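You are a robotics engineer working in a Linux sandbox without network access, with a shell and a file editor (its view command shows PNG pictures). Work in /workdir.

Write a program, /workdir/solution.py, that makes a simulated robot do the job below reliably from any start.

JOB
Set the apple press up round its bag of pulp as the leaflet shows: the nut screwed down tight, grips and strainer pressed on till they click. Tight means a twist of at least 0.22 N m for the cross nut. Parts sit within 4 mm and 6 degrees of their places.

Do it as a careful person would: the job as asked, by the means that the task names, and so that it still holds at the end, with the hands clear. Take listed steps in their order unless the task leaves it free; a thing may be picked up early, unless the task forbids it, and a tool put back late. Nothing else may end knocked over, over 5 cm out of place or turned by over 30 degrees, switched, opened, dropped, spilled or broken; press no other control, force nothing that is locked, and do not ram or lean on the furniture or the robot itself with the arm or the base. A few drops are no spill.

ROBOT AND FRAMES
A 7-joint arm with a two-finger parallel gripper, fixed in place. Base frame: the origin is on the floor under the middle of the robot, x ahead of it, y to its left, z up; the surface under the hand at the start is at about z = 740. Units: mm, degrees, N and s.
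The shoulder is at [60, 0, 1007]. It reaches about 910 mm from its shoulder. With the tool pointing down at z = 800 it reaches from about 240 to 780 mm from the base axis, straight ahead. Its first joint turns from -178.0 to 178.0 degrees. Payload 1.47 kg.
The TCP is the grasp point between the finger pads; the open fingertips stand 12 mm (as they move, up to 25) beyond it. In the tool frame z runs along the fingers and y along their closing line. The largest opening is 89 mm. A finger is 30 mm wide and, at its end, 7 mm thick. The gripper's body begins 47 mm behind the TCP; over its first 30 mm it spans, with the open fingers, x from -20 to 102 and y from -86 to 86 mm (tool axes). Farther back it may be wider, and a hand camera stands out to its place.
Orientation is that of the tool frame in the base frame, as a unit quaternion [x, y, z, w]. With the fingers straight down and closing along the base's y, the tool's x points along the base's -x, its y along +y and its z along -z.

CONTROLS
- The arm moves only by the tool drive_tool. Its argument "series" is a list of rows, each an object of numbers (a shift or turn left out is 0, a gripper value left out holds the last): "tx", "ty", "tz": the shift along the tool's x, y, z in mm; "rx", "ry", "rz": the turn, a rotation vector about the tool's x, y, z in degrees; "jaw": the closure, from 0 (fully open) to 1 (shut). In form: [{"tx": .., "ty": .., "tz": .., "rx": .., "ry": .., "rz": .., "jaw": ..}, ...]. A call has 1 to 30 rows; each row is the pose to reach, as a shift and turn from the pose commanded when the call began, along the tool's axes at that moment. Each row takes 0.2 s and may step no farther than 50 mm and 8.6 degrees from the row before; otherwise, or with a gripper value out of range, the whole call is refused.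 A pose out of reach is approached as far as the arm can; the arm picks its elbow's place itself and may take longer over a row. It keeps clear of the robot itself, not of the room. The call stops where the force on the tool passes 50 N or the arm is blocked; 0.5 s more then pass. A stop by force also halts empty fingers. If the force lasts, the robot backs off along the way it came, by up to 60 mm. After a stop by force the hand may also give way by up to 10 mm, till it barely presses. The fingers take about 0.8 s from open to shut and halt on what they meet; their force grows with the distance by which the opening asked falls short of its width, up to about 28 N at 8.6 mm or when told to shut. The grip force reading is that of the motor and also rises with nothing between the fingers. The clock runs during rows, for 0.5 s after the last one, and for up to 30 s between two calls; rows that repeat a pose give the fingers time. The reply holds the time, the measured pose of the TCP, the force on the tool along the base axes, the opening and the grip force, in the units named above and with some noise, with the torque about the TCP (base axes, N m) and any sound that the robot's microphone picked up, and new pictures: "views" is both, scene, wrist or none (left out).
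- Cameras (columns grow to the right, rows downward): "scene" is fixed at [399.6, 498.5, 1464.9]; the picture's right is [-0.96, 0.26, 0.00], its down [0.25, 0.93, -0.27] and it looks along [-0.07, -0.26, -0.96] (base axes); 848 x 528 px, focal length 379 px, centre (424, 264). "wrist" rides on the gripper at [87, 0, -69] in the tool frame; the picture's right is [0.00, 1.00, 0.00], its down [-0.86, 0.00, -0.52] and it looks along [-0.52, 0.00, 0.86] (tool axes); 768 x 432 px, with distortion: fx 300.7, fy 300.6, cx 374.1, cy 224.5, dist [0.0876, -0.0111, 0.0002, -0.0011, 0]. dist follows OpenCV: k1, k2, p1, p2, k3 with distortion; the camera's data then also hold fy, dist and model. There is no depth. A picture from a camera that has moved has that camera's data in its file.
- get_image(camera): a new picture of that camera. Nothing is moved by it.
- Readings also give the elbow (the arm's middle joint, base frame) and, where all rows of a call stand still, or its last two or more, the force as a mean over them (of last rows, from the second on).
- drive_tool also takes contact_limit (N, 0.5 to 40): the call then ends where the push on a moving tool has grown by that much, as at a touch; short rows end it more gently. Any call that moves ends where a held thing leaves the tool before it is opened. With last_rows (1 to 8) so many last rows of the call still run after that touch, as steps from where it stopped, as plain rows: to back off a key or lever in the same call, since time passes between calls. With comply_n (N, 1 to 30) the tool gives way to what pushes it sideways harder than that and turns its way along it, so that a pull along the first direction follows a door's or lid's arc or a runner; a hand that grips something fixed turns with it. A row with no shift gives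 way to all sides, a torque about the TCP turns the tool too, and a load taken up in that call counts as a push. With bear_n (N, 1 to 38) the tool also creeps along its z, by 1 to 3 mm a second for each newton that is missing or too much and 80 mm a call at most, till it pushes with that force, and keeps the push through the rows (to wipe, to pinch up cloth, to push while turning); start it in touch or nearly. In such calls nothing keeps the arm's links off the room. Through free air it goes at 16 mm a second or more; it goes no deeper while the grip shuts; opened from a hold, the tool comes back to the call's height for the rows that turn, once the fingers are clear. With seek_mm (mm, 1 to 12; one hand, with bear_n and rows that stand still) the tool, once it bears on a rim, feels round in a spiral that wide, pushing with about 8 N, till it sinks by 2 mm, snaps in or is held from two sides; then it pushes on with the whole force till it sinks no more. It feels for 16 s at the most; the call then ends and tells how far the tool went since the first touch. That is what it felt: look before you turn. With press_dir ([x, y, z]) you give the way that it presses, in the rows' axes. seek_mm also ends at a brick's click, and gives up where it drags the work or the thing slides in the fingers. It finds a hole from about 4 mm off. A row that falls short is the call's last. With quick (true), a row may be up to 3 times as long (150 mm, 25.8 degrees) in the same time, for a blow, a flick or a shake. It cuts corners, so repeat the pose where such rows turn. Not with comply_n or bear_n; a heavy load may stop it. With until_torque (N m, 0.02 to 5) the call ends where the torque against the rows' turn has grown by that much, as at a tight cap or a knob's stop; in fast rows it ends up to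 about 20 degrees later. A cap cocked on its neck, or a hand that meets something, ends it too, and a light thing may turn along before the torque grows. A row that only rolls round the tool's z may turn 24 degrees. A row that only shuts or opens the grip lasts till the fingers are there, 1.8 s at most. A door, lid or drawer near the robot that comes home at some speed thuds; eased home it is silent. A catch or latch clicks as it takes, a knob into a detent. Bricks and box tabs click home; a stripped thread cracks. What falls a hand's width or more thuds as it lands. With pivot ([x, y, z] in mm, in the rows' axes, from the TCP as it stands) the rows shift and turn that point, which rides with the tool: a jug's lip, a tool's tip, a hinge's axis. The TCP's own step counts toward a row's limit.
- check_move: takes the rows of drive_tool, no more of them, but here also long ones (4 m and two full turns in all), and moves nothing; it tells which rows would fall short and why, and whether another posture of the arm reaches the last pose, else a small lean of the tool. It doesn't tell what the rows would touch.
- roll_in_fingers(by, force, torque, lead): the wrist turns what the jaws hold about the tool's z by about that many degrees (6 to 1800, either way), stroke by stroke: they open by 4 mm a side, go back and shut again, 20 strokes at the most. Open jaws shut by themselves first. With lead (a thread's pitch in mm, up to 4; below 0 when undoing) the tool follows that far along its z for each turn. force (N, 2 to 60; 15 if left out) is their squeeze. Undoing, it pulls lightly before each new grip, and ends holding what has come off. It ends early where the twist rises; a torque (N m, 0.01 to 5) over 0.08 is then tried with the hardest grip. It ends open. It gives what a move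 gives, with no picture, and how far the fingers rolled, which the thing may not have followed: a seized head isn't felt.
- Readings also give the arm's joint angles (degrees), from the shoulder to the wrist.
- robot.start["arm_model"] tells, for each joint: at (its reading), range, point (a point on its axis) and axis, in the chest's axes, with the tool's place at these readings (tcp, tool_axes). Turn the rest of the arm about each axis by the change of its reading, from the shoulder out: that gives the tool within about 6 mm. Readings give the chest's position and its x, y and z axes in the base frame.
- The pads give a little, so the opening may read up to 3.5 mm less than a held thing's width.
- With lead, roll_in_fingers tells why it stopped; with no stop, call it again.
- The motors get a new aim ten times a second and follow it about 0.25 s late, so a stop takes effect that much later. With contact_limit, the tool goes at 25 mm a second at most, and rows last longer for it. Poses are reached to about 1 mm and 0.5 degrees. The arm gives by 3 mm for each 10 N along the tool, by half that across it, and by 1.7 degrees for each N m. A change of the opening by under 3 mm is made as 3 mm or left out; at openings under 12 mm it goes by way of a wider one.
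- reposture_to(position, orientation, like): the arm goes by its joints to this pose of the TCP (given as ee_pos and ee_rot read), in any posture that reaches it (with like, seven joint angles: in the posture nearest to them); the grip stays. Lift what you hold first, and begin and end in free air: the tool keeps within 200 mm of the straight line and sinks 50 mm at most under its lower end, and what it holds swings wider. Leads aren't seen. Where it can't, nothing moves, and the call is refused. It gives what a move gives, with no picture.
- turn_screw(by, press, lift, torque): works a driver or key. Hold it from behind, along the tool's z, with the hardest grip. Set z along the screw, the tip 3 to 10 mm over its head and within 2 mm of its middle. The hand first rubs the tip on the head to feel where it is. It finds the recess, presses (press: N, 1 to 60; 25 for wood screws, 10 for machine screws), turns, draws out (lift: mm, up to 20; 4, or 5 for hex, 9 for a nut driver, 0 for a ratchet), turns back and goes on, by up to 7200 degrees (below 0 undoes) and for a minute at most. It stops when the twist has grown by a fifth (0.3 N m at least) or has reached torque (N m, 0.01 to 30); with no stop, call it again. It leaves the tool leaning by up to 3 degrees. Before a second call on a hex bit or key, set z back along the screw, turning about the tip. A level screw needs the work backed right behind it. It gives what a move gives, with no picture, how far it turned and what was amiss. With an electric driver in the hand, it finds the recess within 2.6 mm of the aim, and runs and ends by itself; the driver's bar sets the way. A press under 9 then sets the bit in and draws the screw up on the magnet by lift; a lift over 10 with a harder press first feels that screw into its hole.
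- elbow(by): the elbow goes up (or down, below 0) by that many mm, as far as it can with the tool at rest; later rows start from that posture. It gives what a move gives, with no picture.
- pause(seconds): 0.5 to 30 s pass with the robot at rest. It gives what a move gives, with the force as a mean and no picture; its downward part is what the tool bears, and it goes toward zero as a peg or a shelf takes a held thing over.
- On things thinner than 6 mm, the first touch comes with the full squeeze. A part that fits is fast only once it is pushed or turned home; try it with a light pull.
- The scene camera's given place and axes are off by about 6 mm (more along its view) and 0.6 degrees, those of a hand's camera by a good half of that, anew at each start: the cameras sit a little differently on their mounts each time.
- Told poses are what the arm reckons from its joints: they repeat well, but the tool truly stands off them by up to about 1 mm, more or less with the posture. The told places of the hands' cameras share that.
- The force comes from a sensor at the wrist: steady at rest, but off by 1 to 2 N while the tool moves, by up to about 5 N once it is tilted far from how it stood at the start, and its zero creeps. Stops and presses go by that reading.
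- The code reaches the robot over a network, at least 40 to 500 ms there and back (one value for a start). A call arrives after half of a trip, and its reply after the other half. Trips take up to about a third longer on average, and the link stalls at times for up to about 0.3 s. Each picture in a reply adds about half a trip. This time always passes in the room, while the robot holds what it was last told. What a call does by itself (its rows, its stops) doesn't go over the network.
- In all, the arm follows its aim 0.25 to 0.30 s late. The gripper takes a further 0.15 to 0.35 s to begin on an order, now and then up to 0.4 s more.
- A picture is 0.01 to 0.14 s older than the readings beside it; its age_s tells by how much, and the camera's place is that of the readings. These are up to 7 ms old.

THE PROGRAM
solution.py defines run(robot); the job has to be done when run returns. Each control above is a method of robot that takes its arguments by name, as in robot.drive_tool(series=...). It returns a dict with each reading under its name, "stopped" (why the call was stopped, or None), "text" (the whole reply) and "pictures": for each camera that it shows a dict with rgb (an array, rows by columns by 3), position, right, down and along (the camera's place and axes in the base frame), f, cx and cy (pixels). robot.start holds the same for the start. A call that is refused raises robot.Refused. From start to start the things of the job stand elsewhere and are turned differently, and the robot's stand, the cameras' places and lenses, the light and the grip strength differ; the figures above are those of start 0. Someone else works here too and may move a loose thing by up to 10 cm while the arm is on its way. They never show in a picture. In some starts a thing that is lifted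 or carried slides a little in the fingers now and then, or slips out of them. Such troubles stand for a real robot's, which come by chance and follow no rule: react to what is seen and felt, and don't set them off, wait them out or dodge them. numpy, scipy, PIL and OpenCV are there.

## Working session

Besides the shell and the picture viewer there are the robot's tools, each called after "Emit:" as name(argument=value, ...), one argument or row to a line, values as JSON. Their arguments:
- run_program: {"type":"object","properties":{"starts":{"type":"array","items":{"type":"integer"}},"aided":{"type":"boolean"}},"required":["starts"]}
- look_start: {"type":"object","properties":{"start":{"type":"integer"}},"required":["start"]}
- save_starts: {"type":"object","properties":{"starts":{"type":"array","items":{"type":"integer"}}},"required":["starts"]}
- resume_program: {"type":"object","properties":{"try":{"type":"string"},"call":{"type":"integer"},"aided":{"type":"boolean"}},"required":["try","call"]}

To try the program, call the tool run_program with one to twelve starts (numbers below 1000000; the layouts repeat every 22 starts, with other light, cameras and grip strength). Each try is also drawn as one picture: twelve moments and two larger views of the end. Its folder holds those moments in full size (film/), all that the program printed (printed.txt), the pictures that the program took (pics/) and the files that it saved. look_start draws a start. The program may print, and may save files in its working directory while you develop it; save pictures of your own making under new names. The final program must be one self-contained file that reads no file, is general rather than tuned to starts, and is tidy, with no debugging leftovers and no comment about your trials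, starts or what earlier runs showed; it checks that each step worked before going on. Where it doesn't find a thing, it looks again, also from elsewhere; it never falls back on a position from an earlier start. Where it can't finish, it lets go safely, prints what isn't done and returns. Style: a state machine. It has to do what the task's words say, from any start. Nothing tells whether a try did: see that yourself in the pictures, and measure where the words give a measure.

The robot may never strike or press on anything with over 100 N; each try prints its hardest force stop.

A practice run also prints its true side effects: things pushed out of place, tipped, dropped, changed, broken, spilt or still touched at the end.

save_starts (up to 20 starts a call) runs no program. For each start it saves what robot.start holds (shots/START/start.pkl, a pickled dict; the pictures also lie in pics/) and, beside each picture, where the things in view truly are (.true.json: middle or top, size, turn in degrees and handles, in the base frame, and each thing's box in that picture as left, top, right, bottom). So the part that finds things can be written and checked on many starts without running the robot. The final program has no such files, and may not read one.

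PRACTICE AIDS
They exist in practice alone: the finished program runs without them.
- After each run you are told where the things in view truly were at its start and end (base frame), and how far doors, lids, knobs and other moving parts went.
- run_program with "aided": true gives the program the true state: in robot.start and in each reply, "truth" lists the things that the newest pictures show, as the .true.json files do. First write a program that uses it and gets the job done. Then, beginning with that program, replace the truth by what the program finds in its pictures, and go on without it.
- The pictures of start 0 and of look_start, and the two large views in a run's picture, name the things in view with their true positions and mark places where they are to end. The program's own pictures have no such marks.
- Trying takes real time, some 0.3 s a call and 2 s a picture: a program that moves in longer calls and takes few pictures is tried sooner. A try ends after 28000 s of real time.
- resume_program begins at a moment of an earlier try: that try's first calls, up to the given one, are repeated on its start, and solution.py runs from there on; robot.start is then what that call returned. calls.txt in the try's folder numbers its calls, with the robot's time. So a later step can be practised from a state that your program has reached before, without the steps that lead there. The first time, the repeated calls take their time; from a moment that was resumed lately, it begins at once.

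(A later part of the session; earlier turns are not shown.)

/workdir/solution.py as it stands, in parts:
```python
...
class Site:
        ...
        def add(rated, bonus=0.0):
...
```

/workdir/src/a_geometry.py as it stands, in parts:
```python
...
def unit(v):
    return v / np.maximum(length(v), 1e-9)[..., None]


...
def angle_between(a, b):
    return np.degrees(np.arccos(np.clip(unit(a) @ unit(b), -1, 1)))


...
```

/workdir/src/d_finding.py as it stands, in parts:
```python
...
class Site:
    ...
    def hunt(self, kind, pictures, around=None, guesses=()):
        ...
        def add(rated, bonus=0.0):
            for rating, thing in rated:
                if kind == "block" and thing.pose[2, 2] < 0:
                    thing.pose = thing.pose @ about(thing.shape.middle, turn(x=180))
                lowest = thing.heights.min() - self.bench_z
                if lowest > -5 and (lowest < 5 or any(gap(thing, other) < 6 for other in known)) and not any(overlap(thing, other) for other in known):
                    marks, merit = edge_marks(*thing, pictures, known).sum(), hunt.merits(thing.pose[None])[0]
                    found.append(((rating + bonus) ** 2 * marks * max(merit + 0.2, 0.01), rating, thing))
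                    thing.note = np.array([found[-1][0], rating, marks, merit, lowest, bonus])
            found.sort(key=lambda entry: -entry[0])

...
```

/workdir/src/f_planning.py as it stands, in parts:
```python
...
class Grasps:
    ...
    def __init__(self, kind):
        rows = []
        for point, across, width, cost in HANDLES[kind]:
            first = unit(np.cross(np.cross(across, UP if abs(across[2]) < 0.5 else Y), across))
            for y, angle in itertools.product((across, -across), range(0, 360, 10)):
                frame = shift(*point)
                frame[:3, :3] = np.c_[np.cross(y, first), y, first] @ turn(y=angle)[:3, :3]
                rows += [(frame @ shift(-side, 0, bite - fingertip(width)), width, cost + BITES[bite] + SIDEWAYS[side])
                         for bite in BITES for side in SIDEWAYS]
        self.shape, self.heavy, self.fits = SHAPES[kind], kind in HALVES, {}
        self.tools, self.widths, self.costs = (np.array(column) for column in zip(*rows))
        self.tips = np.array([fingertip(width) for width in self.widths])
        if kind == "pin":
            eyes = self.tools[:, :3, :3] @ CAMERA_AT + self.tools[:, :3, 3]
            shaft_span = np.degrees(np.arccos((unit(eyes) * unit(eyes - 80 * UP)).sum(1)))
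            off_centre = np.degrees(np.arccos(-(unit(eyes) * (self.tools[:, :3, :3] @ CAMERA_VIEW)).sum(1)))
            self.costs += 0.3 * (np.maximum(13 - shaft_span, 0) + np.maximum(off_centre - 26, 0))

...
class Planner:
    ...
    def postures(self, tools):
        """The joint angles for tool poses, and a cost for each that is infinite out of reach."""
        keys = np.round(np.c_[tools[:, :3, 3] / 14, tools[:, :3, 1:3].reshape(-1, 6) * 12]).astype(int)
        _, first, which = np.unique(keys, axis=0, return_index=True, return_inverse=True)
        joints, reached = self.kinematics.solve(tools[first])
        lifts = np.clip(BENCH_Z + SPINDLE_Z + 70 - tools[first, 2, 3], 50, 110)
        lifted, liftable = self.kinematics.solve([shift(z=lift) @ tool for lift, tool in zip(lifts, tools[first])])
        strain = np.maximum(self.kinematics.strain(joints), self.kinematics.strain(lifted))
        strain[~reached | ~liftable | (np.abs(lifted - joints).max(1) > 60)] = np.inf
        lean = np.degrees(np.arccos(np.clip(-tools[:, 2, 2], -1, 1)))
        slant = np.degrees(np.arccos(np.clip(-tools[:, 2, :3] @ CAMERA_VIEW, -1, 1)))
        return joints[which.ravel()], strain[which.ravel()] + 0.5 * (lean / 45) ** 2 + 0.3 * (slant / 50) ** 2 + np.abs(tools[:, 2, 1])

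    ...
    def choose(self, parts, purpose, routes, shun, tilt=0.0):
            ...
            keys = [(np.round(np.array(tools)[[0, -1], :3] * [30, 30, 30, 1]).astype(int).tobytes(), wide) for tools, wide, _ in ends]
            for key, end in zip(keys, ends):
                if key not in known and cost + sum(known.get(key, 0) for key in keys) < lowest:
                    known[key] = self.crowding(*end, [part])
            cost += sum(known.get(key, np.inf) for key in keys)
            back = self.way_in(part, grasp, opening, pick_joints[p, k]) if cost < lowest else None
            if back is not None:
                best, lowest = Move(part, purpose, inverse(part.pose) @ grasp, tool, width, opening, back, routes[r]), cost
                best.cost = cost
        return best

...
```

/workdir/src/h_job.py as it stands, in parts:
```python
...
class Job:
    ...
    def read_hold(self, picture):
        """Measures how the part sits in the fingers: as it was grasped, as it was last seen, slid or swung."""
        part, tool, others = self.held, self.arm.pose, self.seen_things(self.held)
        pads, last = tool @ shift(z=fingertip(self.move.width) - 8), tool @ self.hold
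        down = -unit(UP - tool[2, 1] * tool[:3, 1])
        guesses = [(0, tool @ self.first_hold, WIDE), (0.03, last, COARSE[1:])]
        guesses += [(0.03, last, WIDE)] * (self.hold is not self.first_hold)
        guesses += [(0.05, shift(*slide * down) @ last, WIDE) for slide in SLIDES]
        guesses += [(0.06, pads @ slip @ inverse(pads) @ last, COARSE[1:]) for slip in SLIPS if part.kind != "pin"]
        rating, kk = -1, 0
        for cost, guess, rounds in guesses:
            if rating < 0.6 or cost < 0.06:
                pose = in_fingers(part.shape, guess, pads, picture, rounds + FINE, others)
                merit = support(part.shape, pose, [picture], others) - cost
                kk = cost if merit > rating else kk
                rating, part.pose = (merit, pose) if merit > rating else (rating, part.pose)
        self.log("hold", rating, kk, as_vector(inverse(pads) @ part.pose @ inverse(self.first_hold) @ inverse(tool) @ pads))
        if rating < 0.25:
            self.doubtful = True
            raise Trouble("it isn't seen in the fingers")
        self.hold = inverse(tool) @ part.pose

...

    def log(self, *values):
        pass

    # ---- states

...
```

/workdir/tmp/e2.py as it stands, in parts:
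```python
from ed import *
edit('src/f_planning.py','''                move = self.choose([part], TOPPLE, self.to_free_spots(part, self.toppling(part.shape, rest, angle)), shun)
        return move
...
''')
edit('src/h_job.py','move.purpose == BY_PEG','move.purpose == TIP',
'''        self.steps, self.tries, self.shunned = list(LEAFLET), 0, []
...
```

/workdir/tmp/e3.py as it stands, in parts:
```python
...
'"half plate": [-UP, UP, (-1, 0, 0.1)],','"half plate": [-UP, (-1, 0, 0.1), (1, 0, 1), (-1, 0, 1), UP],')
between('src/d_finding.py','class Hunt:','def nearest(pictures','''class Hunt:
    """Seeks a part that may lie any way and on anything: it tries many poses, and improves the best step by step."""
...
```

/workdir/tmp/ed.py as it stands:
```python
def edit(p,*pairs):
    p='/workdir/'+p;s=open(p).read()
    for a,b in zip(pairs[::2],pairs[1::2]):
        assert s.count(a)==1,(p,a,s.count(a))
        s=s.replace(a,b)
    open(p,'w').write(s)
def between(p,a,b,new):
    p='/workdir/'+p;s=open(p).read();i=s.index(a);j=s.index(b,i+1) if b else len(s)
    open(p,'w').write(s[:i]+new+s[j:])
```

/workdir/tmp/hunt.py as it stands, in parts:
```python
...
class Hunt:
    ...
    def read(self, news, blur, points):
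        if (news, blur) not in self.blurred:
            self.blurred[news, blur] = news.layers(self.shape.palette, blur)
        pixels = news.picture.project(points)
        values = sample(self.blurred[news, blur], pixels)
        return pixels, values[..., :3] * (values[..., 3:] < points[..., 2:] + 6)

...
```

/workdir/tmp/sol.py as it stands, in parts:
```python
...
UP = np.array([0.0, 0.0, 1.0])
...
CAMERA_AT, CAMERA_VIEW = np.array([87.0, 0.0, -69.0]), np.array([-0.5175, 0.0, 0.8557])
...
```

```bash
cd /workdir/tmp; python3 - <<'E'
from ed import *
edit('src/d_finding.py',
'''                    found.append(((rating + bonus) ** 2 * marks * max(merit + 0.2, 0.01), rating, thing))
''','''                    found.append(((rating + bonus) ** 2 * marks * max(merit + 0.2, 0.01) * (1 - min(lowest / 7, 0) ** 2), rating, thing))
''')
E
cd ..; ./lg 035_start114 215 262 330 | tail -9; ./lg 035_start116 445 495 330 | tail -8; ./lg 035_start123 205 255 330| tail -8; ./lg 035_start123 640 690 330| tail -8; grep -h "dragged" runs/035*/log.txt
```

```text
carry #216: | low way 35
line_up #218: | look 219 | hold 0.79 0 [-0.6 -0.0 1.6 0.0 -0.2 -0.2] | press [0.5 0.1 -1.5 0.1 -0.1 0.0] | frame [0.27 -0.00 -0.00 0.00 0.00 -0.29] [-0.03 0.00 -0.00 0.00 0.00 0.16]
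lower #222: | lowered 0 24.50 True [0.00 0.00] | pushed 24.10 [-0.5 -0.3 4.0] | spot [38.8 63.0] | look 226 | hold 0.81 0 [-0.5 -0.0 1.4 0.0 -0.3 -0.1] | press [0.3 0.2 -1.6 0.1 -0.1 -0.0] | frame [0.24 -0.00 -0.00 0.00 0.00 -0.30] [-0.03 -0.00 0.00 0.00 0.00 -0.01] | lowered 1 0.30 True [-0.6 -1.0]
inspect #233: | look 234 | press [0.4 0.2 -1.6 0.1 -0.1 -0.0] | placed 0.86 [-0.1 -1.4 0.2 0.1 -0.0 0.5]
plan #234: | plan half plate fit it 2.88 [565.8 -326.7 759.0] [38.0 -23.3 23.1] [-0.17 -0.98]
approach #234: | look 238 | seen 0.78 [0.65 -0.84 -0.56]
grasp #238: | grasp 0.00 22.00 [0.04 0.34 -0.16 0.07 -0.13 0.18] [0.00 0.10 0.30] | TROUBLE the fingers didn't close on it
search #247: | look 251 | look 255 | look 259 | look 263 | hunt half plate [566.5 -327.6 760.8] [ 516. -291.  759.] [-0. -0.  1.] [1877.62    0.8  1230.11    2.07   -0.27    0.02] [ 516. -291.  759.] [-0. -0.  1.] [1873.5     0.8  1228.75    2.07   -0.28    0.02] | searched [] | ADOPT half plate [516.0 -291.3 758.5] up [-0.00 -0
lower #462: | lowered 0 0.57 True [0.00 0.00]
inspect #465: | look 466 | press [-1.1 -0.3 0.2 0.0 0.1 0.4] | placed 0.80 [-0.22 -0.01 0.53 0.22 0.08 -0.03]
plan #466: | plan block fit it 3.81 [328.0 -105.7 751.8] [-28.0 0.0 12.0] [-0.00 -1.00]
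approach #466: | look 470 | seen 0.76 [0.56 -0.33 0.08]
grasp #470: | grasp 0.00 22.00 [0.27 -0.58 0.02 -0.12 -0.11 0.15] [-0.70 -0.90 0.40] | TROUBLE the fingers didn't close on it
search #478: | look 482 | look 486 | look 490 | look 494 | hunt block [328.6 -106.1 759.5] [ 337. -177.  752.] [ 0.   -0.01  1.  ] [746.92   0.75 755.55   1.58   0.63   0.  ] [ 337. -177.  752.] [ 0.   -0.01  1.  ] [746.72   0.74 758.73   1.58   0.51   0.  ] | searched [] | ADOPT block [336.6 -177.1 752.3] up [0.00 -0.01 1.00] t
plan #494: | plan block fit it 3.00 [336.6 -177.1 752.3] [7.3 0.0 8.5] [-0.34 -0.94]
approach #494: | look 498 | seen 0.83 [0.51 -0.36 0.08]
lower #214: | lowered 0 24.33 True [0.00 0.00] | pushed 24.03 [0.6 0.4 3.9] | spot [53.3 -4.9] | look 218 | hold 0.86 0 [-0.73 0.03 -0.35 0.36 -0.28 0.22] | press [1.0 -0.8 1.3 -0.0 -0.1 -0.2] | frame [-0.61 -0.01 0.00 0.00 0.00 0.69] [-0.9 0.0 0.0 0.0 0.0 -1.1] | lowered 1 -0.31 True [-1.2 0.1]
inspect #225: | look 226 | press [0.98 -0.55 0.82 0.02 -0.15 -0.21] | placed 0.85 [-0.92 0.69 0.03 0.17 0.04 -0.19]
plan #226: | plan half plate fit it 2.37 [627.9 293.4 757.4] [38.0 -22.6 19.1] [-0.17 -0.98]
approach #226: | look 230 | seen 0.84 [-0.06 0.36 0.11]
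grasp #230: | grasp 0.00 22.00 [-0.50 0.06 0.24 -0.06 0.06 -0.05] [-0.30 -0.20 -0.40] | TROUBLE the fingers didn't close on it
search #237: | look 241 | look 245 | look 249 | look 253 | hunt half plate [627.9 293.7 759.0] [584. 250. 758.] [-0.  0.  1.] [2147.08    0.83 1310.1     2.09    0.94    0.02] [584. 250. 758.] [-0.  0.  1.] [2143.56    0.83 1309.11    2.09    0.94    0.02] | searched [] | ADOPT half plate [584.2 250.1 758.0] up [-0.00 0.00 1.00]
plan #253: | plan half plate fit it 2.59 [584.2 250.1 758.0] [38.0 -13.1 24.1] [0.50 -0.87]
approach #253: | look 257 | seen 0.84 [-0.18 0.11 -0.05]

search #644: | look 648 | look 652 | look 656 | look 660 | hunt nut [551.2 80.6 759.0] [540.  58. 755.] [-0.    0.82 -0.57] [452.2    0.73 686.61   1.03   1.25   0.  ] [540.  58. 755.] [ 0.    0.81 -0.59] [452.18   0.73 694.5    1.01   0.98   0.  ] | searched [] | ADOPT nut [540.3 58.2 754.8] up [-0.00 0.82 -0.57] tilt 125 TRUE 
plan #660: | plan nut shift it on the bench 2.10 [540.3 58.2 754.8] [-0.7 -3.9 12.0] [0.00 0.00]
approach #660: | look 664 | seen 0.69 [0.28 0.60 -0.08]
grasp #664: | grasp 0.00 24.00 [-0.53 0.15 0.82 0.11 0.08 0.36] [-0.50 -0.90 -0.50] | TROUBLE the fingers didn't close on it
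search #672: | look 676 | look 680 | look 684 | look 688 | hunt nut [540.5 58.8 759.0] [539.  75. 756.] [-0.   -1.    0.01] [440.09   0.67 744.47   1.13   1.74   0.  ] [539.  75. 756.] [-0.   -1.    0.01] [439.4    0.67 745.     1.12   1.74   0.  ] | searched [] | ADOPT nut [538.9 74.9 755.7] up [-0.00 -1.00 0.01] tilt 90 TRUE [
plan #688: | plan nut tip it upright 2.66 [538.9 74.9 755.7] [-58.0 -2.9 24.1] [-0.50 -0.87]
approach #688: | look 692 | seen 0.68 [0.96 0.26 -0.03]
   dragged [79.8 136.3 -0.2] [-0.8 -1.8 4.6] None
   dragged [-45.2 -17.7 0.7] [2.2 0.9 4.8] None
   dragged [46.2 16.5 0.3] [-1.5 -1.5 4.8] None
   dragged [-27.8 -158.5 -16.1] [0.0 -1.2 0.1] None
   dragged [39.1 34.2 0.5] [-0.2 -0.6 4.5] None
   dragged [0.5 0.9 -2.4] [0.5 -1.0 4.2] None
   dragged [1.0 -0.6 -4.3] [0.90 -0.80 1.00] None
   dragged [-150.8 -53.9 -20.6] [0.7 -1.0 1.8] None
   dragged [122.8 102.6 0.9] [-2.0 -2.8 5.3] None
   dragged [46.9 18.1 1.5] [-1.2 -1.0 4.1] None
   dragged [-1.7 0.4 -4.4] [0.40 0.80 0.90] None
   dragged [-6.8 51.4 0.5] [-0.5 -1.3 4.4] None
   dragged [0.7 0.7 -4.1] [0.10 0.40 -0.80] None
   dragged [0.3 0.3 -3.5] [0.30 -0.40 -0.50] None
   dragged [0.6 -0.9 -4.2] [0.60 -0.40 -0.70] None
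   dragged [0.2 -2.5 -4.6] [0.60 -0.30 -0.40] None
   dragged [0.7 0.5 -4.8] [0.90 -0.10 -0.20] None
   dragged [-0.6 -1.5 -4.9] [0.30 -0.20 -0.40] None
   dragged [0.6 0.2 -4.6] [0.20 -0.20 -0.50] None
   dragged [-0.1 0.1 -3.5] [-0.30 -0.10 -0.50] None
   dragged [0.1 1.2 -4.0] [0.20 0.60 -0.30] None
   dragged [0.2 -0.1 -3.7] [0.30 0.20 -0.70] None
   dragged [0.2 -0.2 -3.3] [0.20 -0.40 -0.20] None
   dragged [1.6 -0.7 -4.3] [0.90 -0.60 -0.30] None
   dragged [-21.7 41.0 0.8] [1.0 -1.6 4.9] None
   dragged [91.3 -32.5 -17.2] [-3.4 1.4 5.3] None
   dragged [-44.5 19.0 1.0] [2.1 -1.6 6.1] None
```

```bash
cd /workdir/tmp; python3 - <<'E'
from ed import *
edit('src/h_job.py',
'''        rating, kk = -1, 0
''','''        rating = -1
        kk = 0  # dev
''',
'''                kk = cost if merit > rating else kk
''','''                kk = cost if merit > rating else kk  # dev
''',
'''    def log(self, *values):
        pass

''','')
edit('src/f_planning.py','''                best.cost = cost
''','''                best.cost = cost  # dev
''')
edit('src/d_finding.py','''lowest, bonus])
''','''lowest, bonus])  # dev
''')
E
cd ..; cat > build.sh <<'E'
#!/bin/sh
# no arguments: the clean program; with extras: a development build with logs
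cd /workdir
if [ $# -eq 0 ]; then cat src/[a-z]_*.py | grep -v -e 'self\.log(' -e '# dev$' > solution.py
else cat src/[a-z]_*.py "$@" > solution.py; fi
python3 -m py_compile solution.py && wc -l solution.py
E
./build.sh; sed -n 1,142p src/a_geometry.py; awk 'length>140' solution.py | wc -l;  awk 'length>130' solution.py | wc -l; awk 'length>120' solution.py | wc -l
```

```text
2523 solution.py
"""Sets the apple press up round its bag of pulp, in the leaflet's order.

Lengths are in mm and angles in degrees; a pose is a 4 x 4 matrix in the base frame.
"""
import itertools

import cv2
import numpy as np
from scipy.ndimage import minimum_filter1d
from scipy.spatial import ConvexHull
from scipy.spatial.transform import Rotation

BENCH_Z = 740.0
BENCH, WOOD, RED, GREEN, YELLOW, BLUE, DARK, WHITE, CLOTH, STEEL, PAPER = range(11)


class Trouble(Exception):
    """A step didn't go as it should."""


# ---------------------------------------------------------------- poses

def shift(x=0.0, y=0.0, z=0.0):
    T = np.eye(4)
    T[:3, 3] = x, y, z
    return T


def turn(x=0.0, y=0.0, z=0.0):
    """The pose of a rotation vector."""
    T = np.eye(4)
    T[:3, :3] = cv2.Rodrigues(np.radians([x, y, z]))[0]
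    return T


def nudge(v):
    return shift(*v[:3]) @ turn(*v[3:6])


def nudges(vectors):
    """nudge() for many vectors at once."""
    poses = np.tile(np.eye(4), (len(vectors), 1, 1))
    poses[:, :3, :3], poses[:, :3, 3] = Rotation.from_rotvec(vectors[:, 3:], degrees=True).as_matrix(), vectors[:, :3]
    return poses


def about(point, motion):
    """The motion, made about this point."""
    return shift(*point) @ motion @ shift(*-np.asarray(point))


def inverse(T):
    out = np.eye(4)
    out[:3, :3] = T[:3, :3].T
    out[:3, 3] = -T[:3, :3].T @ T[:3, 3]
    return out


def apply(T, points):
    return np.asarray(points, float) @ T[:3, :3].T + T[:3, 3]


def as_vector(T):
    """The shift and rotation vector that nudge() turns into T."""
    return np.r_[T[:3, 3], Rotation.from_matrix(T[:3, :3]).as_rotvec(degrees=True)]


def length(v):
    return np.sqrt(np.einsum("...i,...i", v, v))


def unit(v):
    return v / np.maximum(length(v), 1e-9)[..., None]


def wrap(angle):
    return (angle + 180.0) % 360.0 - 180.0


def bearing(v):
    return np.degrees(np.arctan2(v[1], v[0]))


def angle_between(a, b):
    return np.degrees(np.arccos(np.clip(unit(a) @ unit(b), -1, 1)))


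def blend(A, B, share):
    """The pose that share of the way from A to B."""
    return A @ nudge(as_vector(inverse(A) @ B) * share)


def batches(rows, size=1000):
    return [rows[first:first + size] for first in range(0, len(rows), size)]


def nearest_on(way, point):
    """The pose on a way through poses that comes nearest to a point."""
    poses = []
    for A, B in zip(way, way[1:]):
        span = (B - A)[:3, 3]
        poses.append(blend(A, B, np.clip((point - A[:3, 3]) @ span / (span @ span + 1e-9), 0, 1)))
    return min(poses, key=lambda pose: length(pose[:3, 3] - point))


# ---------------------------------------------------------------- shapes

def arc(radius, first=0.0, last=360.0, centre=(0.0, 0.0)):
    count = int(np.ceil(abs(last - first) / np.clip(55 / np.sqrt(radius), 5, 20)))
    a = np.radians(np.linspace(first, last, count + 1))
    return np.c_[np.cos(a), np.sin(a)] * radius + centre


def level(outline, z):
    return np.c_[outline, np.full(len(outline), float(z))]


def prism(outline, low, high):
    return np.r_[level(outline, low), level(outline, high)]


def box(xs, ys, zs):
    return np.array(list(itertools.product(xs, ys, zs)), float)


def lathe(*rings, centre=(0.0, 0.0)):
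    """A convex turned body from (radius, height) pairs."""
    angles = np.radians(np.arange(0.5, 24, 1 if rings[0][0] < 20 else 0.5) * 15)
    circle = np.c_[np.cos(angles), np.sin(angles)]
    return np.vstack([level(circle * radius + centre, z) for radius, z in rings])


def sector(inner, outer, first, last, low, high):
    return prism(np.r_[arc(outer, first, last), arc(inner, first, last)[[0, -1]]], low, high)


def centroid(hull):
    inside = hull.points.mean(0)
    cones = hull.points[hull.simplices] - inside
    return inside + np.average(cones.sum(1) / 4, 0, np.abs(np.linalg.det(cones)))


5
24
73
```

```bash
cd /workdir; cat > tmp/lint.py <<'E'
import ast,re,builtins,collections
src=open('/workdir/solution.py').read();t=ast.parse(src)
loads=collections.Counter()
for n in ast.walk(t):
    if isinstance(n,ast.Name) and isinstance(n.ctx,ast.Load): loads[n.id]+=1
    if isinstance(n,ast.Attribute) and isinstance(n.ctx,ast.Load): loads[n.attr]+=1
defined=set()
for n in ast.walk(t):
    if isinstance(n,(ast.FunctionDef,ast.ClassDef)):
        defined.add(n.name)
        if not loads[n.name] and not n.name.startswith('__'): print('unused def',n.name)
    if isinstance(n,(ast.Import,ast.ImportFrom)):
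        for a in n.names:
            defined.add(a.asname or a.name)
            if not loads[a.asname or a.name]: print('unused import',a.name)
    if isinstance(n,ast.Attribute) and isinstance(n.ctx,ast.Store) and not loads[n.attr]: print('attr never read',n.attr,n.lineno)
    if isinstance(n,ast.Name) and isinstance(n.ctx,ast.Store): defined.add(n.id)
    if isinstance(n,ast.arg): defined.add(n.arg)
    if isinstance(n,ast.ExceptHandler) and n.name: defined.add(n.name)
for n in t.body:
    if isinstance(n,ast.Assign):
        for m in ast.walk(n):
            if isinstance(m,ast.Name) and isinstance(m.ctx,ast.Store) and not loads[m.id]: print('unused global',m.id)
for f in ast.walk(t):
    if isinstance(f,ast.FunctionDef):
        l={n.id for n in ast.walk(f) if isinstance(n,ast.Name) and isinstance(n.ctx,ast.Load)}
        s={n.id for n in ast.walk(f) if isinstance(n,ast.Name) and isinstance(n.ctx,ast.Store)}|{a.arg for a in f.args.args}
        u=s-l-{'_','self'}
        if u: print('unused local',f.name,u)
for n in ast.walk(t):
    if isinstance(n,ast.Name) and n.id not in defined and not hasattr(builtins,n.id): print('undefined',n.id,n.lineno)
E
python3 tmp/lint.py
```

```text
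unused local guesses {'score'}
```

```bash
cd /workdir; cp -r src keep/src_038; ./build.sh dev/dbg.py; cd tmp; OMP_NUM_THREADS=1 timeout 500 python3 tp.py 0 17 3 2>&1 | tail -22
```

```text
2638 solution.py
/workdir/tmp/sol.py:1419: RuntimeWarning: invalid value encountered in arccos
  off_centre = np.degrees(np.arccos(-(unit(eyes) * (self.tools[:, :3, :3] @ CAMERA_VIEW)).sum(1)))
== 3 |gr f4(40,40)|re f1|pi f2|pi f2|ha f3(30,30)|ha f3|bl f5|bl f4|bl f3|bl f3|bl f3|bl f4|th f1|nu f0|gr f0|gr f0|di f2
```

```bash
cd /workdir/tmp; python3 - <<'E'
from ed import *
edit('src/a_geometry.py','np.clip(unit(a) @ unit(b), -1, 1)','np.clip((unit(a) * unit(b)).sum(-1), -1, 1)')
edit('src/f_planning.py',
'''            shaft_span = np.degrees(np.arccos((unit(eyes) * unit(eyes - 80 * UP)).sum(1)))
            off_centre = np.degrees(np.arccos(-(unit(eyes) * (self.tools[:, :3, :3] @ CAMERA_VIEW)).sum(1)))
''','''            shaft_span = angle_between(eyes, eyes - 80 * UP)
            off_centre = angle_between(-eyes, self.tools[:, :3, :3] @ CAMERA_VIEW)
''',
'''        lean = np.degrees(np.arccos(np.clip(-tools[:, 2, 2], -1, 1)))
        slant = np.degrees(np.arccos(np.clip(-tools[:, 2, :3] @ CAMERA_VIEW, -1, 1)))
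''','''        lean, slant = (angle_between(tools[:, :3, :3] @ way, -UP) for way in (UP, CAMERA_VIEW))
''')
E
OMP_NUM_THREADS=1 timeout 500 python3 tp.py 0 18 3 2>&1 | tail -3; cd ..;  ./build.sh dev/dbg.py
```

```text
== 3 |gr f4(40,40)|re f1|pi f1|pi f2|ha f3(30,30)|ha f3|bl f5|bl f4|bl f3|bl f3|bl f3|bl f4|th f1|nu f0|gr f0|gr f0|di f2|st f2
2637 solution.py
```

Emit:
run_program(
  starts=[124,125,126,127,128,129,130,131,132,133],
)

```text
start 124: the program ran to its end; ended at 1909 s after 861 calls; force stops 0; side effects: none; picture: runs/038_start124/film.png
truly, at the start (base frame, mm): half plate middle [470.0, -210.0, 758.0], turned -82.0 degrees; half plate middle [590.0, -229.0, 758.0], turned -96.0 degrees; press block middle [353.0, -107.0, 752.0], turned 43.0 degrees; press block middle [317.0, -190.0, 752.0], turned -3.0 degrees; press block middle [323.0, -254.0, 752.0], turned -8.0 degrees; press block middle [328.0, -314.0, 752.0], turned 0.0 degrees; press block middle [405.0, -363.0, 752.0], turned 3.0 degrees; press block middle [308.0, -468.0, 752.0], turned 47.0 degrees; thrust plate middle [553.0, -459.0, 753.0], turned 92.0 degrees; blue juice dish middle [320.0, 226.0, 762.0], turned -101.0 degrees; green basket half middle [626.0, 263.0, 792.0], turned -59.0 degrees; red basket half middle [452.0, 241.0, 792.0], turned 85.0 degrees; basket pin middle [499.0, 433.0, 795.0], turned -90.0 degrees; basket pin middle [554.0, 433.0, 795.0], turned -90.0 degrees; cross nut middle [321.0, 451.0, 755.0], turned 117.0 degrees; outlet strainer middle [445.0, 433.0, 791.0], turned -90.0 degrees
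truly, at the end (base frame, mm): half plate middle [574.0, -2.0, 908.0], turned -91.0 degrees; half plate middle [499.0, -2.0, 908.0], turned 89.0 degrees; press block middle [537.0, 35.0, 962.0], turned 180.0 degrees; press block middle [536.0, -41.0, 962.0], turned -1.0 degrees; press block middle [537.0, 35.0, 930.0], turned 0.0 degrees; press block middle [574.0, -3.0, 946.0], turned 89.0 degrees; press block middle [536.0, -41.0, 930.0], turned 0.0 degrees; press block middle [498.0, -2.0, 946.0], turned 89.0 degrees; thrust plate middle [536.0, -3.0, 987.0], turned 138.0 degrees; blue juice dish middle [371.0, -1.0, 762.0], turned -90.0 degrees; green basket half middle [574.0, -2.0, 862.0], turned -90.0 degrees; red basket half middle [498.0, -2.0, 862.0], turned 90.0 degrees; basket pin middle [536.0, -102.0, 868.0], turned -129.0 degrees; basket pin middle [536.0, 97.0, 868.0], turned -45.0 degrees; cross nut middle [535.0, -2.0, 1020.0], turned -59.0 degrees; outlet strainer middle [397.0, -2.0, 818.0], turned 76.0 degrees
pin: it left the fingers
block: it left the fingers
block: it left the fingers
grip: it left the fingers
The press is set up.

start 125: the program ran to its end; ended at 1977 s after 793 calls; force stops 0; side effects: none; picture: runs/038_start125/film.png
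truly, at the start (base frame, mm): half plate middle [514.0, -350.0, 758.0], turned -95.0 degrees; half plate middle [626.0, -352.0, 758.0], turned -77.0 degrees; press block middle [376.0, -239.0, 752.0], turned -2.0 degrees; press block middle [387.0, -293.0, 752.0], turned -2.0 degrees; press block middle [429.0, -418.0, 752.0], turned -94.0 degrees; press block middle [338.0, -559.0, 752.0], turned 107.0 degrees; press block middle [391.0, -171.0, 752.0], turned 19.0 degrees; press block middle [437.0, -584.0, 752.0], turned -68.0 degrees; thrust plate middle [625.0, -532.0, 753.0], turned 175.0 degrees; blue juice dish middle [373.0, 4.0, 762.0], turned -90.0 degrees; green basket half middle [675.0, 153.0, 792.0], turned 68.0 degrees; red basket half middle [502.0, 186.0, 792.0], turned 89.0 degrees; basket pin middle [549.0, 333.0, 795.0], turned -90.0 degrees; basket pin middle [604.0, 333.0, 795.0], turned -90.0 degrees; cross nut middle [334.0, 284.0, 755.0], turned 93.0 degrees; outlet strainer middle [495.0, 333.0, 791.0], turned -90.0 degrees
truly, at the end (base frame, mm): half plate middle [623.0, -102.0, 908.0], turned -90.0 degrees; half plate middle [547.0, -103.0, 908.0], turned 90.0 degrees; press block middle [547.0, -102.0, 946.0], turned -91.0 degrees; press block middle [623.0, -103.0, 946.0], turned 90.0 degrees; press block middle [585.0, -140.0, 962.0], turned -1.0 degrees; press block middle [585.0, -64.0, 930.0], turned 180.0 degrees; press block middle [585.0, -64.0, 962.0], turned 0.0 degrees; press block middle [585.0, -140.0, 930.0], turned 0.0 degrees; thrust plate middle [586.0, -102.0, 987.0], turned -155.0 degrees; blue juice dish middle [421.0, -101.0, 762.0], turned 90.0 degrees; green basket half middle [624.0, -102.0, 862.0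], turned -90.0 degrees; red basket half middle [548.0, -102.0, 862.0], turned 90.0 degrees; basket pin middle [585.0, -202.0, 868.0], turned 149.0 degrees; basket pin middle [586.0, -3.0, 868.0], turned -29.0 degrees; cross nut middle [585.0, -102.0, 1020.0], turned -86.0 degrees; outlet strainer middle [447.0, -102.0, 818.0], turned 75.0 degrees
block: it left the fingers
nut: it left the fingers
The press is set up.

start 126: the program ran to its end; ended at 2301 s after 1001 calls; force stops 0; side effects: none; picture: runs/038_start126/film.png
truly, at the start (base frame, mm): half plate middle [405.0, -168.0, 758.0], turned -98.0 degrees; half plate middle [534.0, -195.0, 758.0], turned -96.0 degrees; press block middle [267.0, 74.0, 752.0], turned -37.0 degrees; press block middle [270.0, -126.0, 752.0], turned -4.0 degrees; press block middle [337.0, -457.0, 752.0], turned 170.0 degrees; press block middle [272.0, -42.0, 752.0], turned -164.0 degrees; press block middle [290.0, -264.0, 752.0], turned -136.0 degrees; press block middle [251.0, -368.0, 752.0], turned -151.0 degrees; thrust plate middle [492.0, -350.0, 753.0], turned -83.0 degrees; blue juice dish middle [272.0, 258.0, 762.0], turned -18.0 degrees; green basket half middle [626.0, 292.0, 792.0], turned 101.0 degrees; red basket half middle [394.0, 259.0, 792.0], turned 83.0 degrees; basket pin middle [449.0, 483.0, 795.0], turned -90.0 degrees; basket pin middle [504.0, 483.0, 795.0], turned -90.0 degrees; cross nut middle [307.0, 465.0, 755.0], turned 60.0 degrees; outlet strainer middle [395.0, 483.0, 791.0], turned -90.0 degrees
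truly, at the end (base frame, mm): half plate middle [447.0, 48.0, 908.0], turned 90.0 degrees; half plate middle [522.0, 48.0, 908.0], turned -90.0 degrees; press block middle [523.0, 48.0, 946.0], turned 89.0 degrees; press block middle [485.0, 10.0, 930.0], turned 0.0 degrees; press block middle [485.0, 86.0, 930.0], turned -180.0 degrees; press block middle [485.0, 86.0, 962.0], turned 0.0 degrees; press block middle [484.0, 10.0, 962.0], turned 180.0 degrees; press block middle [447.0, 48.0, 946.0], turned -90.0 degrees; thrust plate middle [485.0, 47.0, 987.0], turned -44.0 degrees; blue juice dish middle [321.0, 48.0, 762.0], turned 90.0 degrees; green basket half middle [523.0, 48.0, 862.0], turned -90.0 degrees; red basket half middle [448.0, 48.0, 862.0], turned 90.0 degrees; basket pin middle [485.0, -52.0, 868.0], turned 134.0 degrees; basket pin middle [485.0, 147.0, 868.0], turned -44.0 degrees; cross nut middle [485.0, 48.0, 1020.0], turned -67.0 degrees; outlet strainer middle [347.0, 48.0, 818.0], turned -1.0 degrees
green half: it left the fingers
half plate: it left the fingers
block: it left the fingers
dish: it left the fingers
The press is set up.

start 127: the program ran to its end; ended at 1646 s after 790 calls; force stops 0; side effects: none; picture: runs/038_start127/film.png
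truly, at the start (base frame, mm): half plate middle [420.0, -220.0, 758.0], turned -88.0 degrees; half plate middle [549.0, -230.0, 758.0], turned -83.0 degrees; press block middle [259.0, 92.0, 752.0], turned 56.0 degrees; press block middle [304.0, -155.0, 752.0], turned -1.0 degrees; press block middle [299.0, -215.0, 752.0], turned 7.0 degrees; press block middle [352.0, -411.0, 752.0], turned 102.0 degrees; press block middle [247.0, -350.0, 752.0], turned -52.0 degrees; press block middle [245.0, -497.0, 752.0], turned -94.0 degrees; thrust plate middle [513.0, -400.0, 753.0], turned -85.0 degrees; blue juice dish middle [309.0, 227.0, 762.0], turned 9.0 degrees; green basket half middle [689.0, 379.0, 792.0], turned 59.0 degrees; red basket half middle [471.0, 272.0, 792.0], turned 89.0 degrees; basket pin middle [449.0, 433.0, 795.0], turned -90.0 degrees; basket pin middle [504.0, 433.0, 795.0], turned -90.0 degrees; cross nut middle [403.0, 504.0, 755.0], turned 170.0 degrees; outlet strainer middle [395.0, 433.0, 791.0], turned -90.0 degrees
truly, at the end (base frame, mm): half plate middle [523.0, -2.0, 908.0], turned -91.0 degrees; half plate middle [449.0, -2.0, 908.0], turned 90.0 degrees; press block middle [487.0, 35.0, 962.0], turned -1.0 degrees; press block middle [525.0, -3.0, 946.0], turned 89.0 degrees; press block middle [486.0, -40.0, 962.0], turned -1.0 degrees; press block middle [448.0, -2.0, 946.0], turned 89.0 degrees; press block middle [487.0, 36.0, 930.0], turned -1.0 degrees; press block middle [486.0, -40.0, 930.0], turned 0.0 degrees; thrust plate middle [486.0, -2.0, 987.0], turned -38.0 degrees; blue juice dish middle [321.0, -1.0, 762.0], turned 90.0 degrees; green basket half middle [523.0, -3.0, 862.0], turned -90.0 degrees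; red basket half middle [448.0, -2.0, 862.0], turned 90.0 degrees; basket pin middle [485.0, -102.0, 868.0], turned 135.0 degrees; basket pin middle [486.0, 97.0, 868.0], turned -44.0 degrees; cross nut middle [485.0, -2.0, 1020.0], turned 143.0 degrees; outlet strainer middle [347.0, -2.0, 818.0], turned 75.0 degrees
half plate: it left the fingers
The press is set up.

start 128: the program ran to its end; ended at 1544 s after 716 calls; force stops 0; side effects: none; picture: runs/038_start128/film.png
truly, at the start (base frame, mm): half plate middle [401.0, -245.0, 758.0], turned -91.0 degrees; half plate middle [511.0, -261.0, 758.0], turned -91.0 degrees; press block middle [259.0, -183.0, 752.0], turned 22.0 degrees; press block middle [272.0, -253.0, 752.0], turned -9.0 degrees; press block middle [313.0, -448.0, 752.0], turned 176.0 degrees; press block middle [275.0, -338.0, 752.0], turned -28.0 degrees; press block middle [295.0, -407.0, 752.0], turned 0.0 degrees; press block middle [280.0, -540.0, 752.0], turned -169.0 degrees; thrust plate middle [474.0, -521.0, 753.0], turned -178.0 degrees; blue juice dish middle [286.0, 92.0, 762.0], turned 75.0 degrees; green basket half middle [649.0, 181.0, 792.0], turned -82.0 degrees; red basket half middle [461.0, 174.0, 792.0], turned 62.0 degrees; basket pin middle [449.0, 383.0, 795.0], turned -90.0 degrees; basket pin middle [504.0, 383.0, 795.0], turned -90.0 degrees; cross nut middle [247.0, 255.0, 755.0], turned -81.0 degrees; outlet strainer middle [395.0, 383.0, 791.0], turned -90.0 degrees
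truly, at the end (base frame, mm): half plate middle [523.0, -51.0, 908.0], turned -90.0 degrees; half plate middle [447.0, -51.0, 908.0], turned 90.0 degrees; press block middle [523.0, -51.0, 946.0], turned 91.0 degrees; press block middle [447.0, -52.0, 946.0], turned 91.0 degrees; press block middle [486.0, -89.0, 962.0], turned -179.0 degrees; press block middle [485.0, -13.0, 930.0], turned 0.0 degrees; press block middle [485.0, -14.0, 962.0], turned -179.0 degrees; press block middle [485.0, -89.0, 930.0], turned -180.0 degrees; thrust plate middle [486.0, -53.0, 987.0], turned -123.0 degrees; blue juice dish middle [321.0, -53.0, 762.0], turned -90.0 degrees; green basket half middle [523.0, -51.0, 862.0], turned -90.0 degrees; red basket half middle [448.0, -51.0, 862.0], turned 90.0 degrees; basket pin middle [486.0, -151.0, 868.0], turned 136.0 degrees; basket pin middle [485.0, 48.0, 868.0], turned -43.0 degrees; cross nut middle [485.0, -52.0, 1020.0], turned 124.0 degrees; outlet strainer middle [347.0, -52.0, 818.0], turned 76.0 degrees
The press is set up.

start 129: the program ran to its end; ended at 5171 s after 1808 calls; force stops 1, the hardest at 50 N; side effects: none; picture: runs/038_start129/film.png
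truly, at the start (base frame, mm): half plate middle [190.0, -496.0, 758.0], turned -140.0 degrees; half plate middle [311.0, -548.0, 758.0], turned -115.0 degrees; press block middle [234.0, -183.0, 752.0], turned 59.0 degrees; press block middle [153.0, -325.0, 752.0], turned -63.0 degrees; press block middle [117.0, -396.0, 752.0], turned -43.0 degrees; press block middle [74.0, -434.0, 752.0], turned -54.0 degrees; press block middle [22.0, -485.0, 752.0], turned -53.0 degrees; press block middle [-90.0, -518.0, 752.0], turned 43.0 degrees; thrust plate middle [138.0, -693.0, 753.0], turned -109.0 degrees; blue juice dish middle [553.0, -188.0, 762.0], turned -53.0 degrees; green basket half middle [732.0, -227.0, 792.0], turned 64.0 degrees; red basket half middle [728.0, 83.0, 792.0], turned -44.0 degrees; basket pin middle [694.0, -11.0, 795.0], turned -135.0 degrees; basket pin middle [733.0, -49.0, 795.0], turned -135.0 degrees; cross nut middle [474.0, -65.0, 755.0], turned 5.0 degrees; outlet strainer middle [656.0, 27.0, 791.0], turned -135.0 degrees
truly, at the end (base frame, mm): half plate middle [386.0, -318.0, 908.0], turned 46.0 degrees; half plate middle [439.0, -370.0, 908.0], turned -135.0 degrees; press block middle [440.0, -316.0, 962.0], turned -45.0 degrees; press block middle [386.0, -316.0, 946.0], turned -135.0 degrees; press block middle [440.0, -370.0, 946.0], turned 45.0 degrees; press block middle [386.0, -370.0, 962.0], turned -45.0 degrees; press block middle [386.0, -370.0, 930.0], turned -44.0 degrees; press block middle [440.0, -317.0, 930.0], turned 135.0 degrees; thrust plate middle [413.0, -344.0, 987.0], turned -30.0 degrees; blue juice dish middle [297.0, -228.0, 762.0], turned 45.0 degrees; green basket half middle [440.0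, -371.0, 862.0], turned -135.0 degrees; red basket half middle [387.0, -318.0, 862.0], turned 45.0 degrees; basket pin middle [483.0, -274.0, 868.0], turned -74.0 degrees; basket pin middle [343.0, -415.0, 868.0], turned 150.0 degrees; cross nut middle [412.0, -344.0, 1020.0], turned -104.0 degrees; outlet strainer middle [208.0, 69.0, 60.0], turned 3.0 degrees
block: it left the fingers
strainer: it left the fingers
strainer: no grasp fits
strainer: it isn't seen in the fingers
strainer: it has slid too far in the fingers
strainer: it isn't seen in its place
strainer: it is stuck
strainer: the fingers didn't close on it
strainer: it is stuck
strainer: the fingers didn't close on it
strainer: it has slid too far in the fingers
strainer: it isn't in view
strainer: no grasp fits
strainer: it left the fingers
strainer: no grasp fits
strainer: no grasp fits
strainer: no grasp fits
strainer: no grasp fits
strainer: no grasp fits
strainer: no grasp fits
strainer: no grasp fits
Not done: strainer

start 130: the program ran to its end; ended at 1477 s after 702 calls; force stops 0; side effects: none; picture: runs/038_start130/film.png
truly, at the start (base frame, mm): half plate middle [481.0, -112.0, 758.0], turned -98.0 degrees; half plate middle [604.0, -157.0, 758.0], turned -100.0 degrees; press block middle [351.0, -60.0, 752.0], turned 142.0 degrees; press block middle [307.0, 228.0, 752.0], turned 101.0 degrees; press block middle [334.0, -182.0, 752.0], turned 4.0 degrees; press block middle [388.0, -423.0, 752.0], turned 60.0 degrees; press block middle [360.0, -246.0, 752.0], turned 14.0 degrees; press block middle [340.0, -302.0, 752.0], turned -4.0 degrees; thrust plate middle [576.0, -392.0, 753.0], turned -15.0 degrees; blue juice dish middle [318.0, 363.0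, 762.0], turned 110.0 degrees; green basket half middle [740.0, 290.0, 792.0], turned -168.0 degrees; red basket half middle [466.0, 352.0, 792.0], turned 74.0 degrees; basket pin middle [499.0, 533.0, 795.0], turned -90.0 degrees; basket pin middle [554.0, 533.0, 795.0], turned -90.0 degrees; cross nut middle [340.0, 513.0, 755.0], turned -96.0 degrees; outlet strainer middle [445.0, 533.0, 791.0], turned -90.0 degrees
truly, at the end (base frame, mm): half plate middle [498.0, 98.0, 908.0], turned 90.0 degrees; half plate middle [573.0, 98.0, 908.0], turned -90.0 degrees; press block middle [535.0, 136.0, 930.0], turned -180.0 degrees; press block middle [536.0, 136.0, 962.0], turned 0.0 degrees; press block middle [536.0, 60.0, 930.0], turned 0.0 degrees; press block middle [498.0, 98.0, 946.0], turned -90.0 degrees; press block middle [574.0, 99.0, 946.0], turned -90.0 degrees; press block middle [536.0, 60.0, 962.0], turned 0.0 degrees; thrust plate middle [536.0, 98.0, 987.0], turned 31.0 degrees; blue juice dish middle [371.0, 98.0, 762.0], turned -90.0 degrees; green basket half middle [573.0, 99.0, 862.0], turned -90.0 degrees; red basket half middle [498.0, 99.0, 862.0], turned 90.0 degrees; basket pin middle [535.0, 198.0, 868.0], turned 165.0 degrees; basket pin middle [536.0, -1.0, 868.0], turned 135.0 degrees; cross nut middle [535.0, 98.0, 1020.0], turned 160.0 degrees; outlet strainer middle [397.0, 98.0, 818.0], turned -1.0 degrees
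The press is set up.

start 131: the program ran to its end; ended at 1477 s after 686 calls; force stops 0; side effects: none; picture: runs/038_start131/film.png
truly, at the start (base frame, mm): half plate middle [485.0, -194.0, 758.0], turned -96.0 degrees; half plate middle [597.0, -163.0, 758.0], turned -83.0 degrees; press block middle [344.0, -80.0, 752.0], turned -1.0 degrees; press block middle [312.0, -174.0, 752.0], turned -132.0 degrees; press block middle [295.0, 25.0, 752.0], turned -81.0 degrees; press block middle [361.0, -275.0, 752.0], turned 2.0 degrees; press block middle [386.0, -339.0, 752.0], turned 180.0 degrees; press block middle [469.0, -437.0, 752.0], turned 98.0 degrees; thrust plate middle [584.0, -424.0, 753.0], turned -177.0 degrees; blue juice dish middle [324.0, 217.0, 762.0], turned 21.0 degrees; green basket half middle [587.0, 295.0, 792.0], turned -77.0 degrees; red basket half middle [443.0, 339.0, 792.0], turned 85.0 degrees; basket pin middle [499.0, 483.0, 795.0], turned -90.0 degrees; basket pin middle [554.0, 483.0, 795.0], turned -90.0 degrees; cross nut middle [297.0, 464.0, 755.0], turned -103.0 degrees; outlet strainer middle [445.0, 483.0, 791.0], turned -90.0 degrees
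truly, at the end (base frame, mm): half plate middle [497.0, 49.0, 908.0], turned 91.0 degrees; half plate middle [572.0, 49.0, 908.0], turned -89.0 degrees; press block middle [534.0, 11.0, 962.0], turned 1.0 degrees; press block middle [572.0, 49.0, 946.0], turned -90.0 degrees; press block middle [535.0, 87.0, 962.0], turned 0.0 degrees; press block middle [534.0, 87.0, 930.0], turned 0.0 degrees; press block middle [535.0, 11.0, 930.0], turned -179.0 degrees; press block middle [496.0, 48.0, 946.0], turned -90.0 degrees; thrust plate middle [535.0, 48.0, 987.0], turned -131.0 degrees; blue juice dish middle [371.0, 49.0, 762.0], turned 90.0 degrees; green basket half middle [573.0, 50.0, 862.0], turned -90.0 degrees; red basket half middle [497.0, 49.0, 862.0], turned 90.0 degrees; basket pin middle [535.0, 149.0, 868.0], turned -29.0 degrees; basket pin middle [535.0, -50.0, 868.0], turned 135.0 degrees; cross nut middle [535.0, 48.0, 1020.0], turned 111.0 degrees; outlet strainer middle [397.0, 48.0, 818.0], turned 15.0 degrees
The press is set up.

start 132: the program ran to its end; ended at 1750 s after 747 calls; force stops 0; side effects: none; picture: runs/038_start132/film.png
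truly, at the start (base frame, mm): half plate middle [560.0, 166.0, 758.0], turned -46.0 degrees; half plate middle [661.0, 283.0, 758.0], turned -40.0 degrees; press block middle [625.0, -126.0, 752.0], turned -44.0 degrees; press block middle [406.0, 147.0, 752.0], turned 43.0 degrees; press block middle [455.0, 83.0, 752.0], turned 26.0 degrees; press block middle [506.0, 27.0, 752.0], turned 60.0 degrees; press block middle [569.0, -12.0, 752.0], turned 39.0 degrees; press block middle [653.0, -59.0, 752.0], turned -41.0 degrees; thrust plate middle [784.0, 105.0, 753.0], turned 94.0 degrees; blue juice dish middle [199.0, 344.0, 762.0], turned 47.0 degrees; green basket half middle [584.0, 580.0, 792.0], turned 68.0 degrees; red basket half middle [232.0, 512.0, 792.0], turned 116.0 degrees; basket pin middle [117.0, 659.0, 795.0], turned -45.0 degrees; basket pin middle [156.0, 698.0, 795.0], turned -45.0 degrees; cross nut middle [11.0, 684.0, 755.0], turned 72.0 degrees; outlet strainer middle [79.0, 621.0, 791.0], turned -45.0 degrees
truly, at the end (base frame, mm): half plate middle [477.0, 404.0, 908.0], turned -45.0 degrees; half plate middle [424.0, 350.0, 908.0], turned 134.0 degrees; press block middle [424.0, 404.0, 930.0], turned 45.0 degrees; press block middle [423.0, 404.0, 962.0], turned 46.0 degrees; press block middle [423.0, 350.0, 946.0], turned -45.0 degrees; press block middle [477.0, 351.0, 962.0], turned 45.0 degrees; press block middle [477.0, 404.0, 946.0], turned 135.0 degrees; press block middle [477.0, 350.0, 930.0], turned 45.0 degrees; thrust plate middle [451.0, 377.0, 987.0], turned 132.0 degrees; blue juice dish middle [334.0, 261.0, 762.0], turned -46.0 degrees; green basket half middle [478.0, 404.0, 862.0], turned -45.0 degrees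; red basket half middle [425.0, 351.0, 862.0], turned 135.0 degrees; basket pin middle [381.0, 448.0, 868.0], turned 16.0 degrees; basket pin middle [522.0, 307.0, 868.0], turned -150.0 degrees; cross nut middle [451.0, 377.0, 1020.0], turned 175.0 degrees; outlet strainer middle [353.0, 279.0, 818.0], turned 45.0 degrees
green half: the fingers didn't close on it
The press is set up.

start 133: the program ran to its end; ended at 1876 s after 751 calls; force stops 0; side effects: none; picture: runs/038_start133/film.png
truly, at the start (base frame, mm): half plate middle [590.0, 162.0, 758.0], turned -43.0 degrees; half plate middle [692.0, 266.0, 758.0], turned -42.0 degrees; press block middle [363.0, 145.0, 752.0], turned -84.0 degrees; press block middle [448.0, 96.0, 752.0], turned 51.0 degrees; press block middle [472.0, 50.0, 752.0], turned 51.0 degrees; press block middle [517.0, 25.0, 752.0], turned 51.0 degrees; press block middle [560.0, -5.0, 752.0], turned 40.0 degrees; press block middle [668.0, -136.0, 752.0], turned -43.0 degrees; thrust plate middle [789.0, 37.0, 753.0], turned -111.0 degrees; blue juice dish middle [284.0, 309.0, 762.0], turned -36.0 degrees; green basket half middle [324.0, 617.0, 792.0], turned -23.0 degrees; red basket half middle [199.0, 534.0, 792.0], turned 135.0 degrees; basket pin middle [117.0, 659.0, 795.0], turned -45.0 degrees; basket pin middle [156.0, 698.0, 795.0], turned -45.0 degrees; cross nut middle [66.0, 437.0, 755.0], turned -35.0 degrees; outlet strainer middle [79.0, 621.0, 791.0], turned -45.0 degrees
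truly, at the end (base frame, mm): half plate middle [478.0, 404.0, 908.0], turned -45.0 degrees; half plate middle [426.0, 350.0, 908.0], turned 135.0 degrees; press block middle [479.0, 404.0, 946.0], turned 135.0 degrees; press block middle [479.0, 350.0, 962.0], turned 46.0 degrees; press block middle [425.0, 403.0, 962.0], turned 46.0 degrees; press block middle [426.0, 350.0, 946.0], turned -45.0 degrees; press block middle [479.0, 350.0, 930.0], turned 46.0 degrees; press block middle [425.0, 404.0, 930.0], turned 46.0 degrees; thrust plate middle [451.0, 376.0, 987.0], turned -67.0 degrees; blue juice dish middle [335.0, 260.0, 762.0], turned -45.0 degrees; green basket half middle [478.0, 404.0, 862.0], turned -45.0 degrees; red basket half middle [425.0, 351.0, 862.0], turned 135.0 degrees; basket pin middle [381.0, 448.0, 868.0], turned 15.0 degrees; basket pin middle [522.0, 307.0, 868.0], turned -165.0 degrees; cross nut middle [451.0, 377.0, 1020.0], turned -174.0 degrees; outlet strainer middle [353.0, 279.0, 818.0], turned 135.0 degrees
block: the fingers didn't close on it
nut: the arm was stopped on its way
nut: the arm was stopped on its way
The press is set up.
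```

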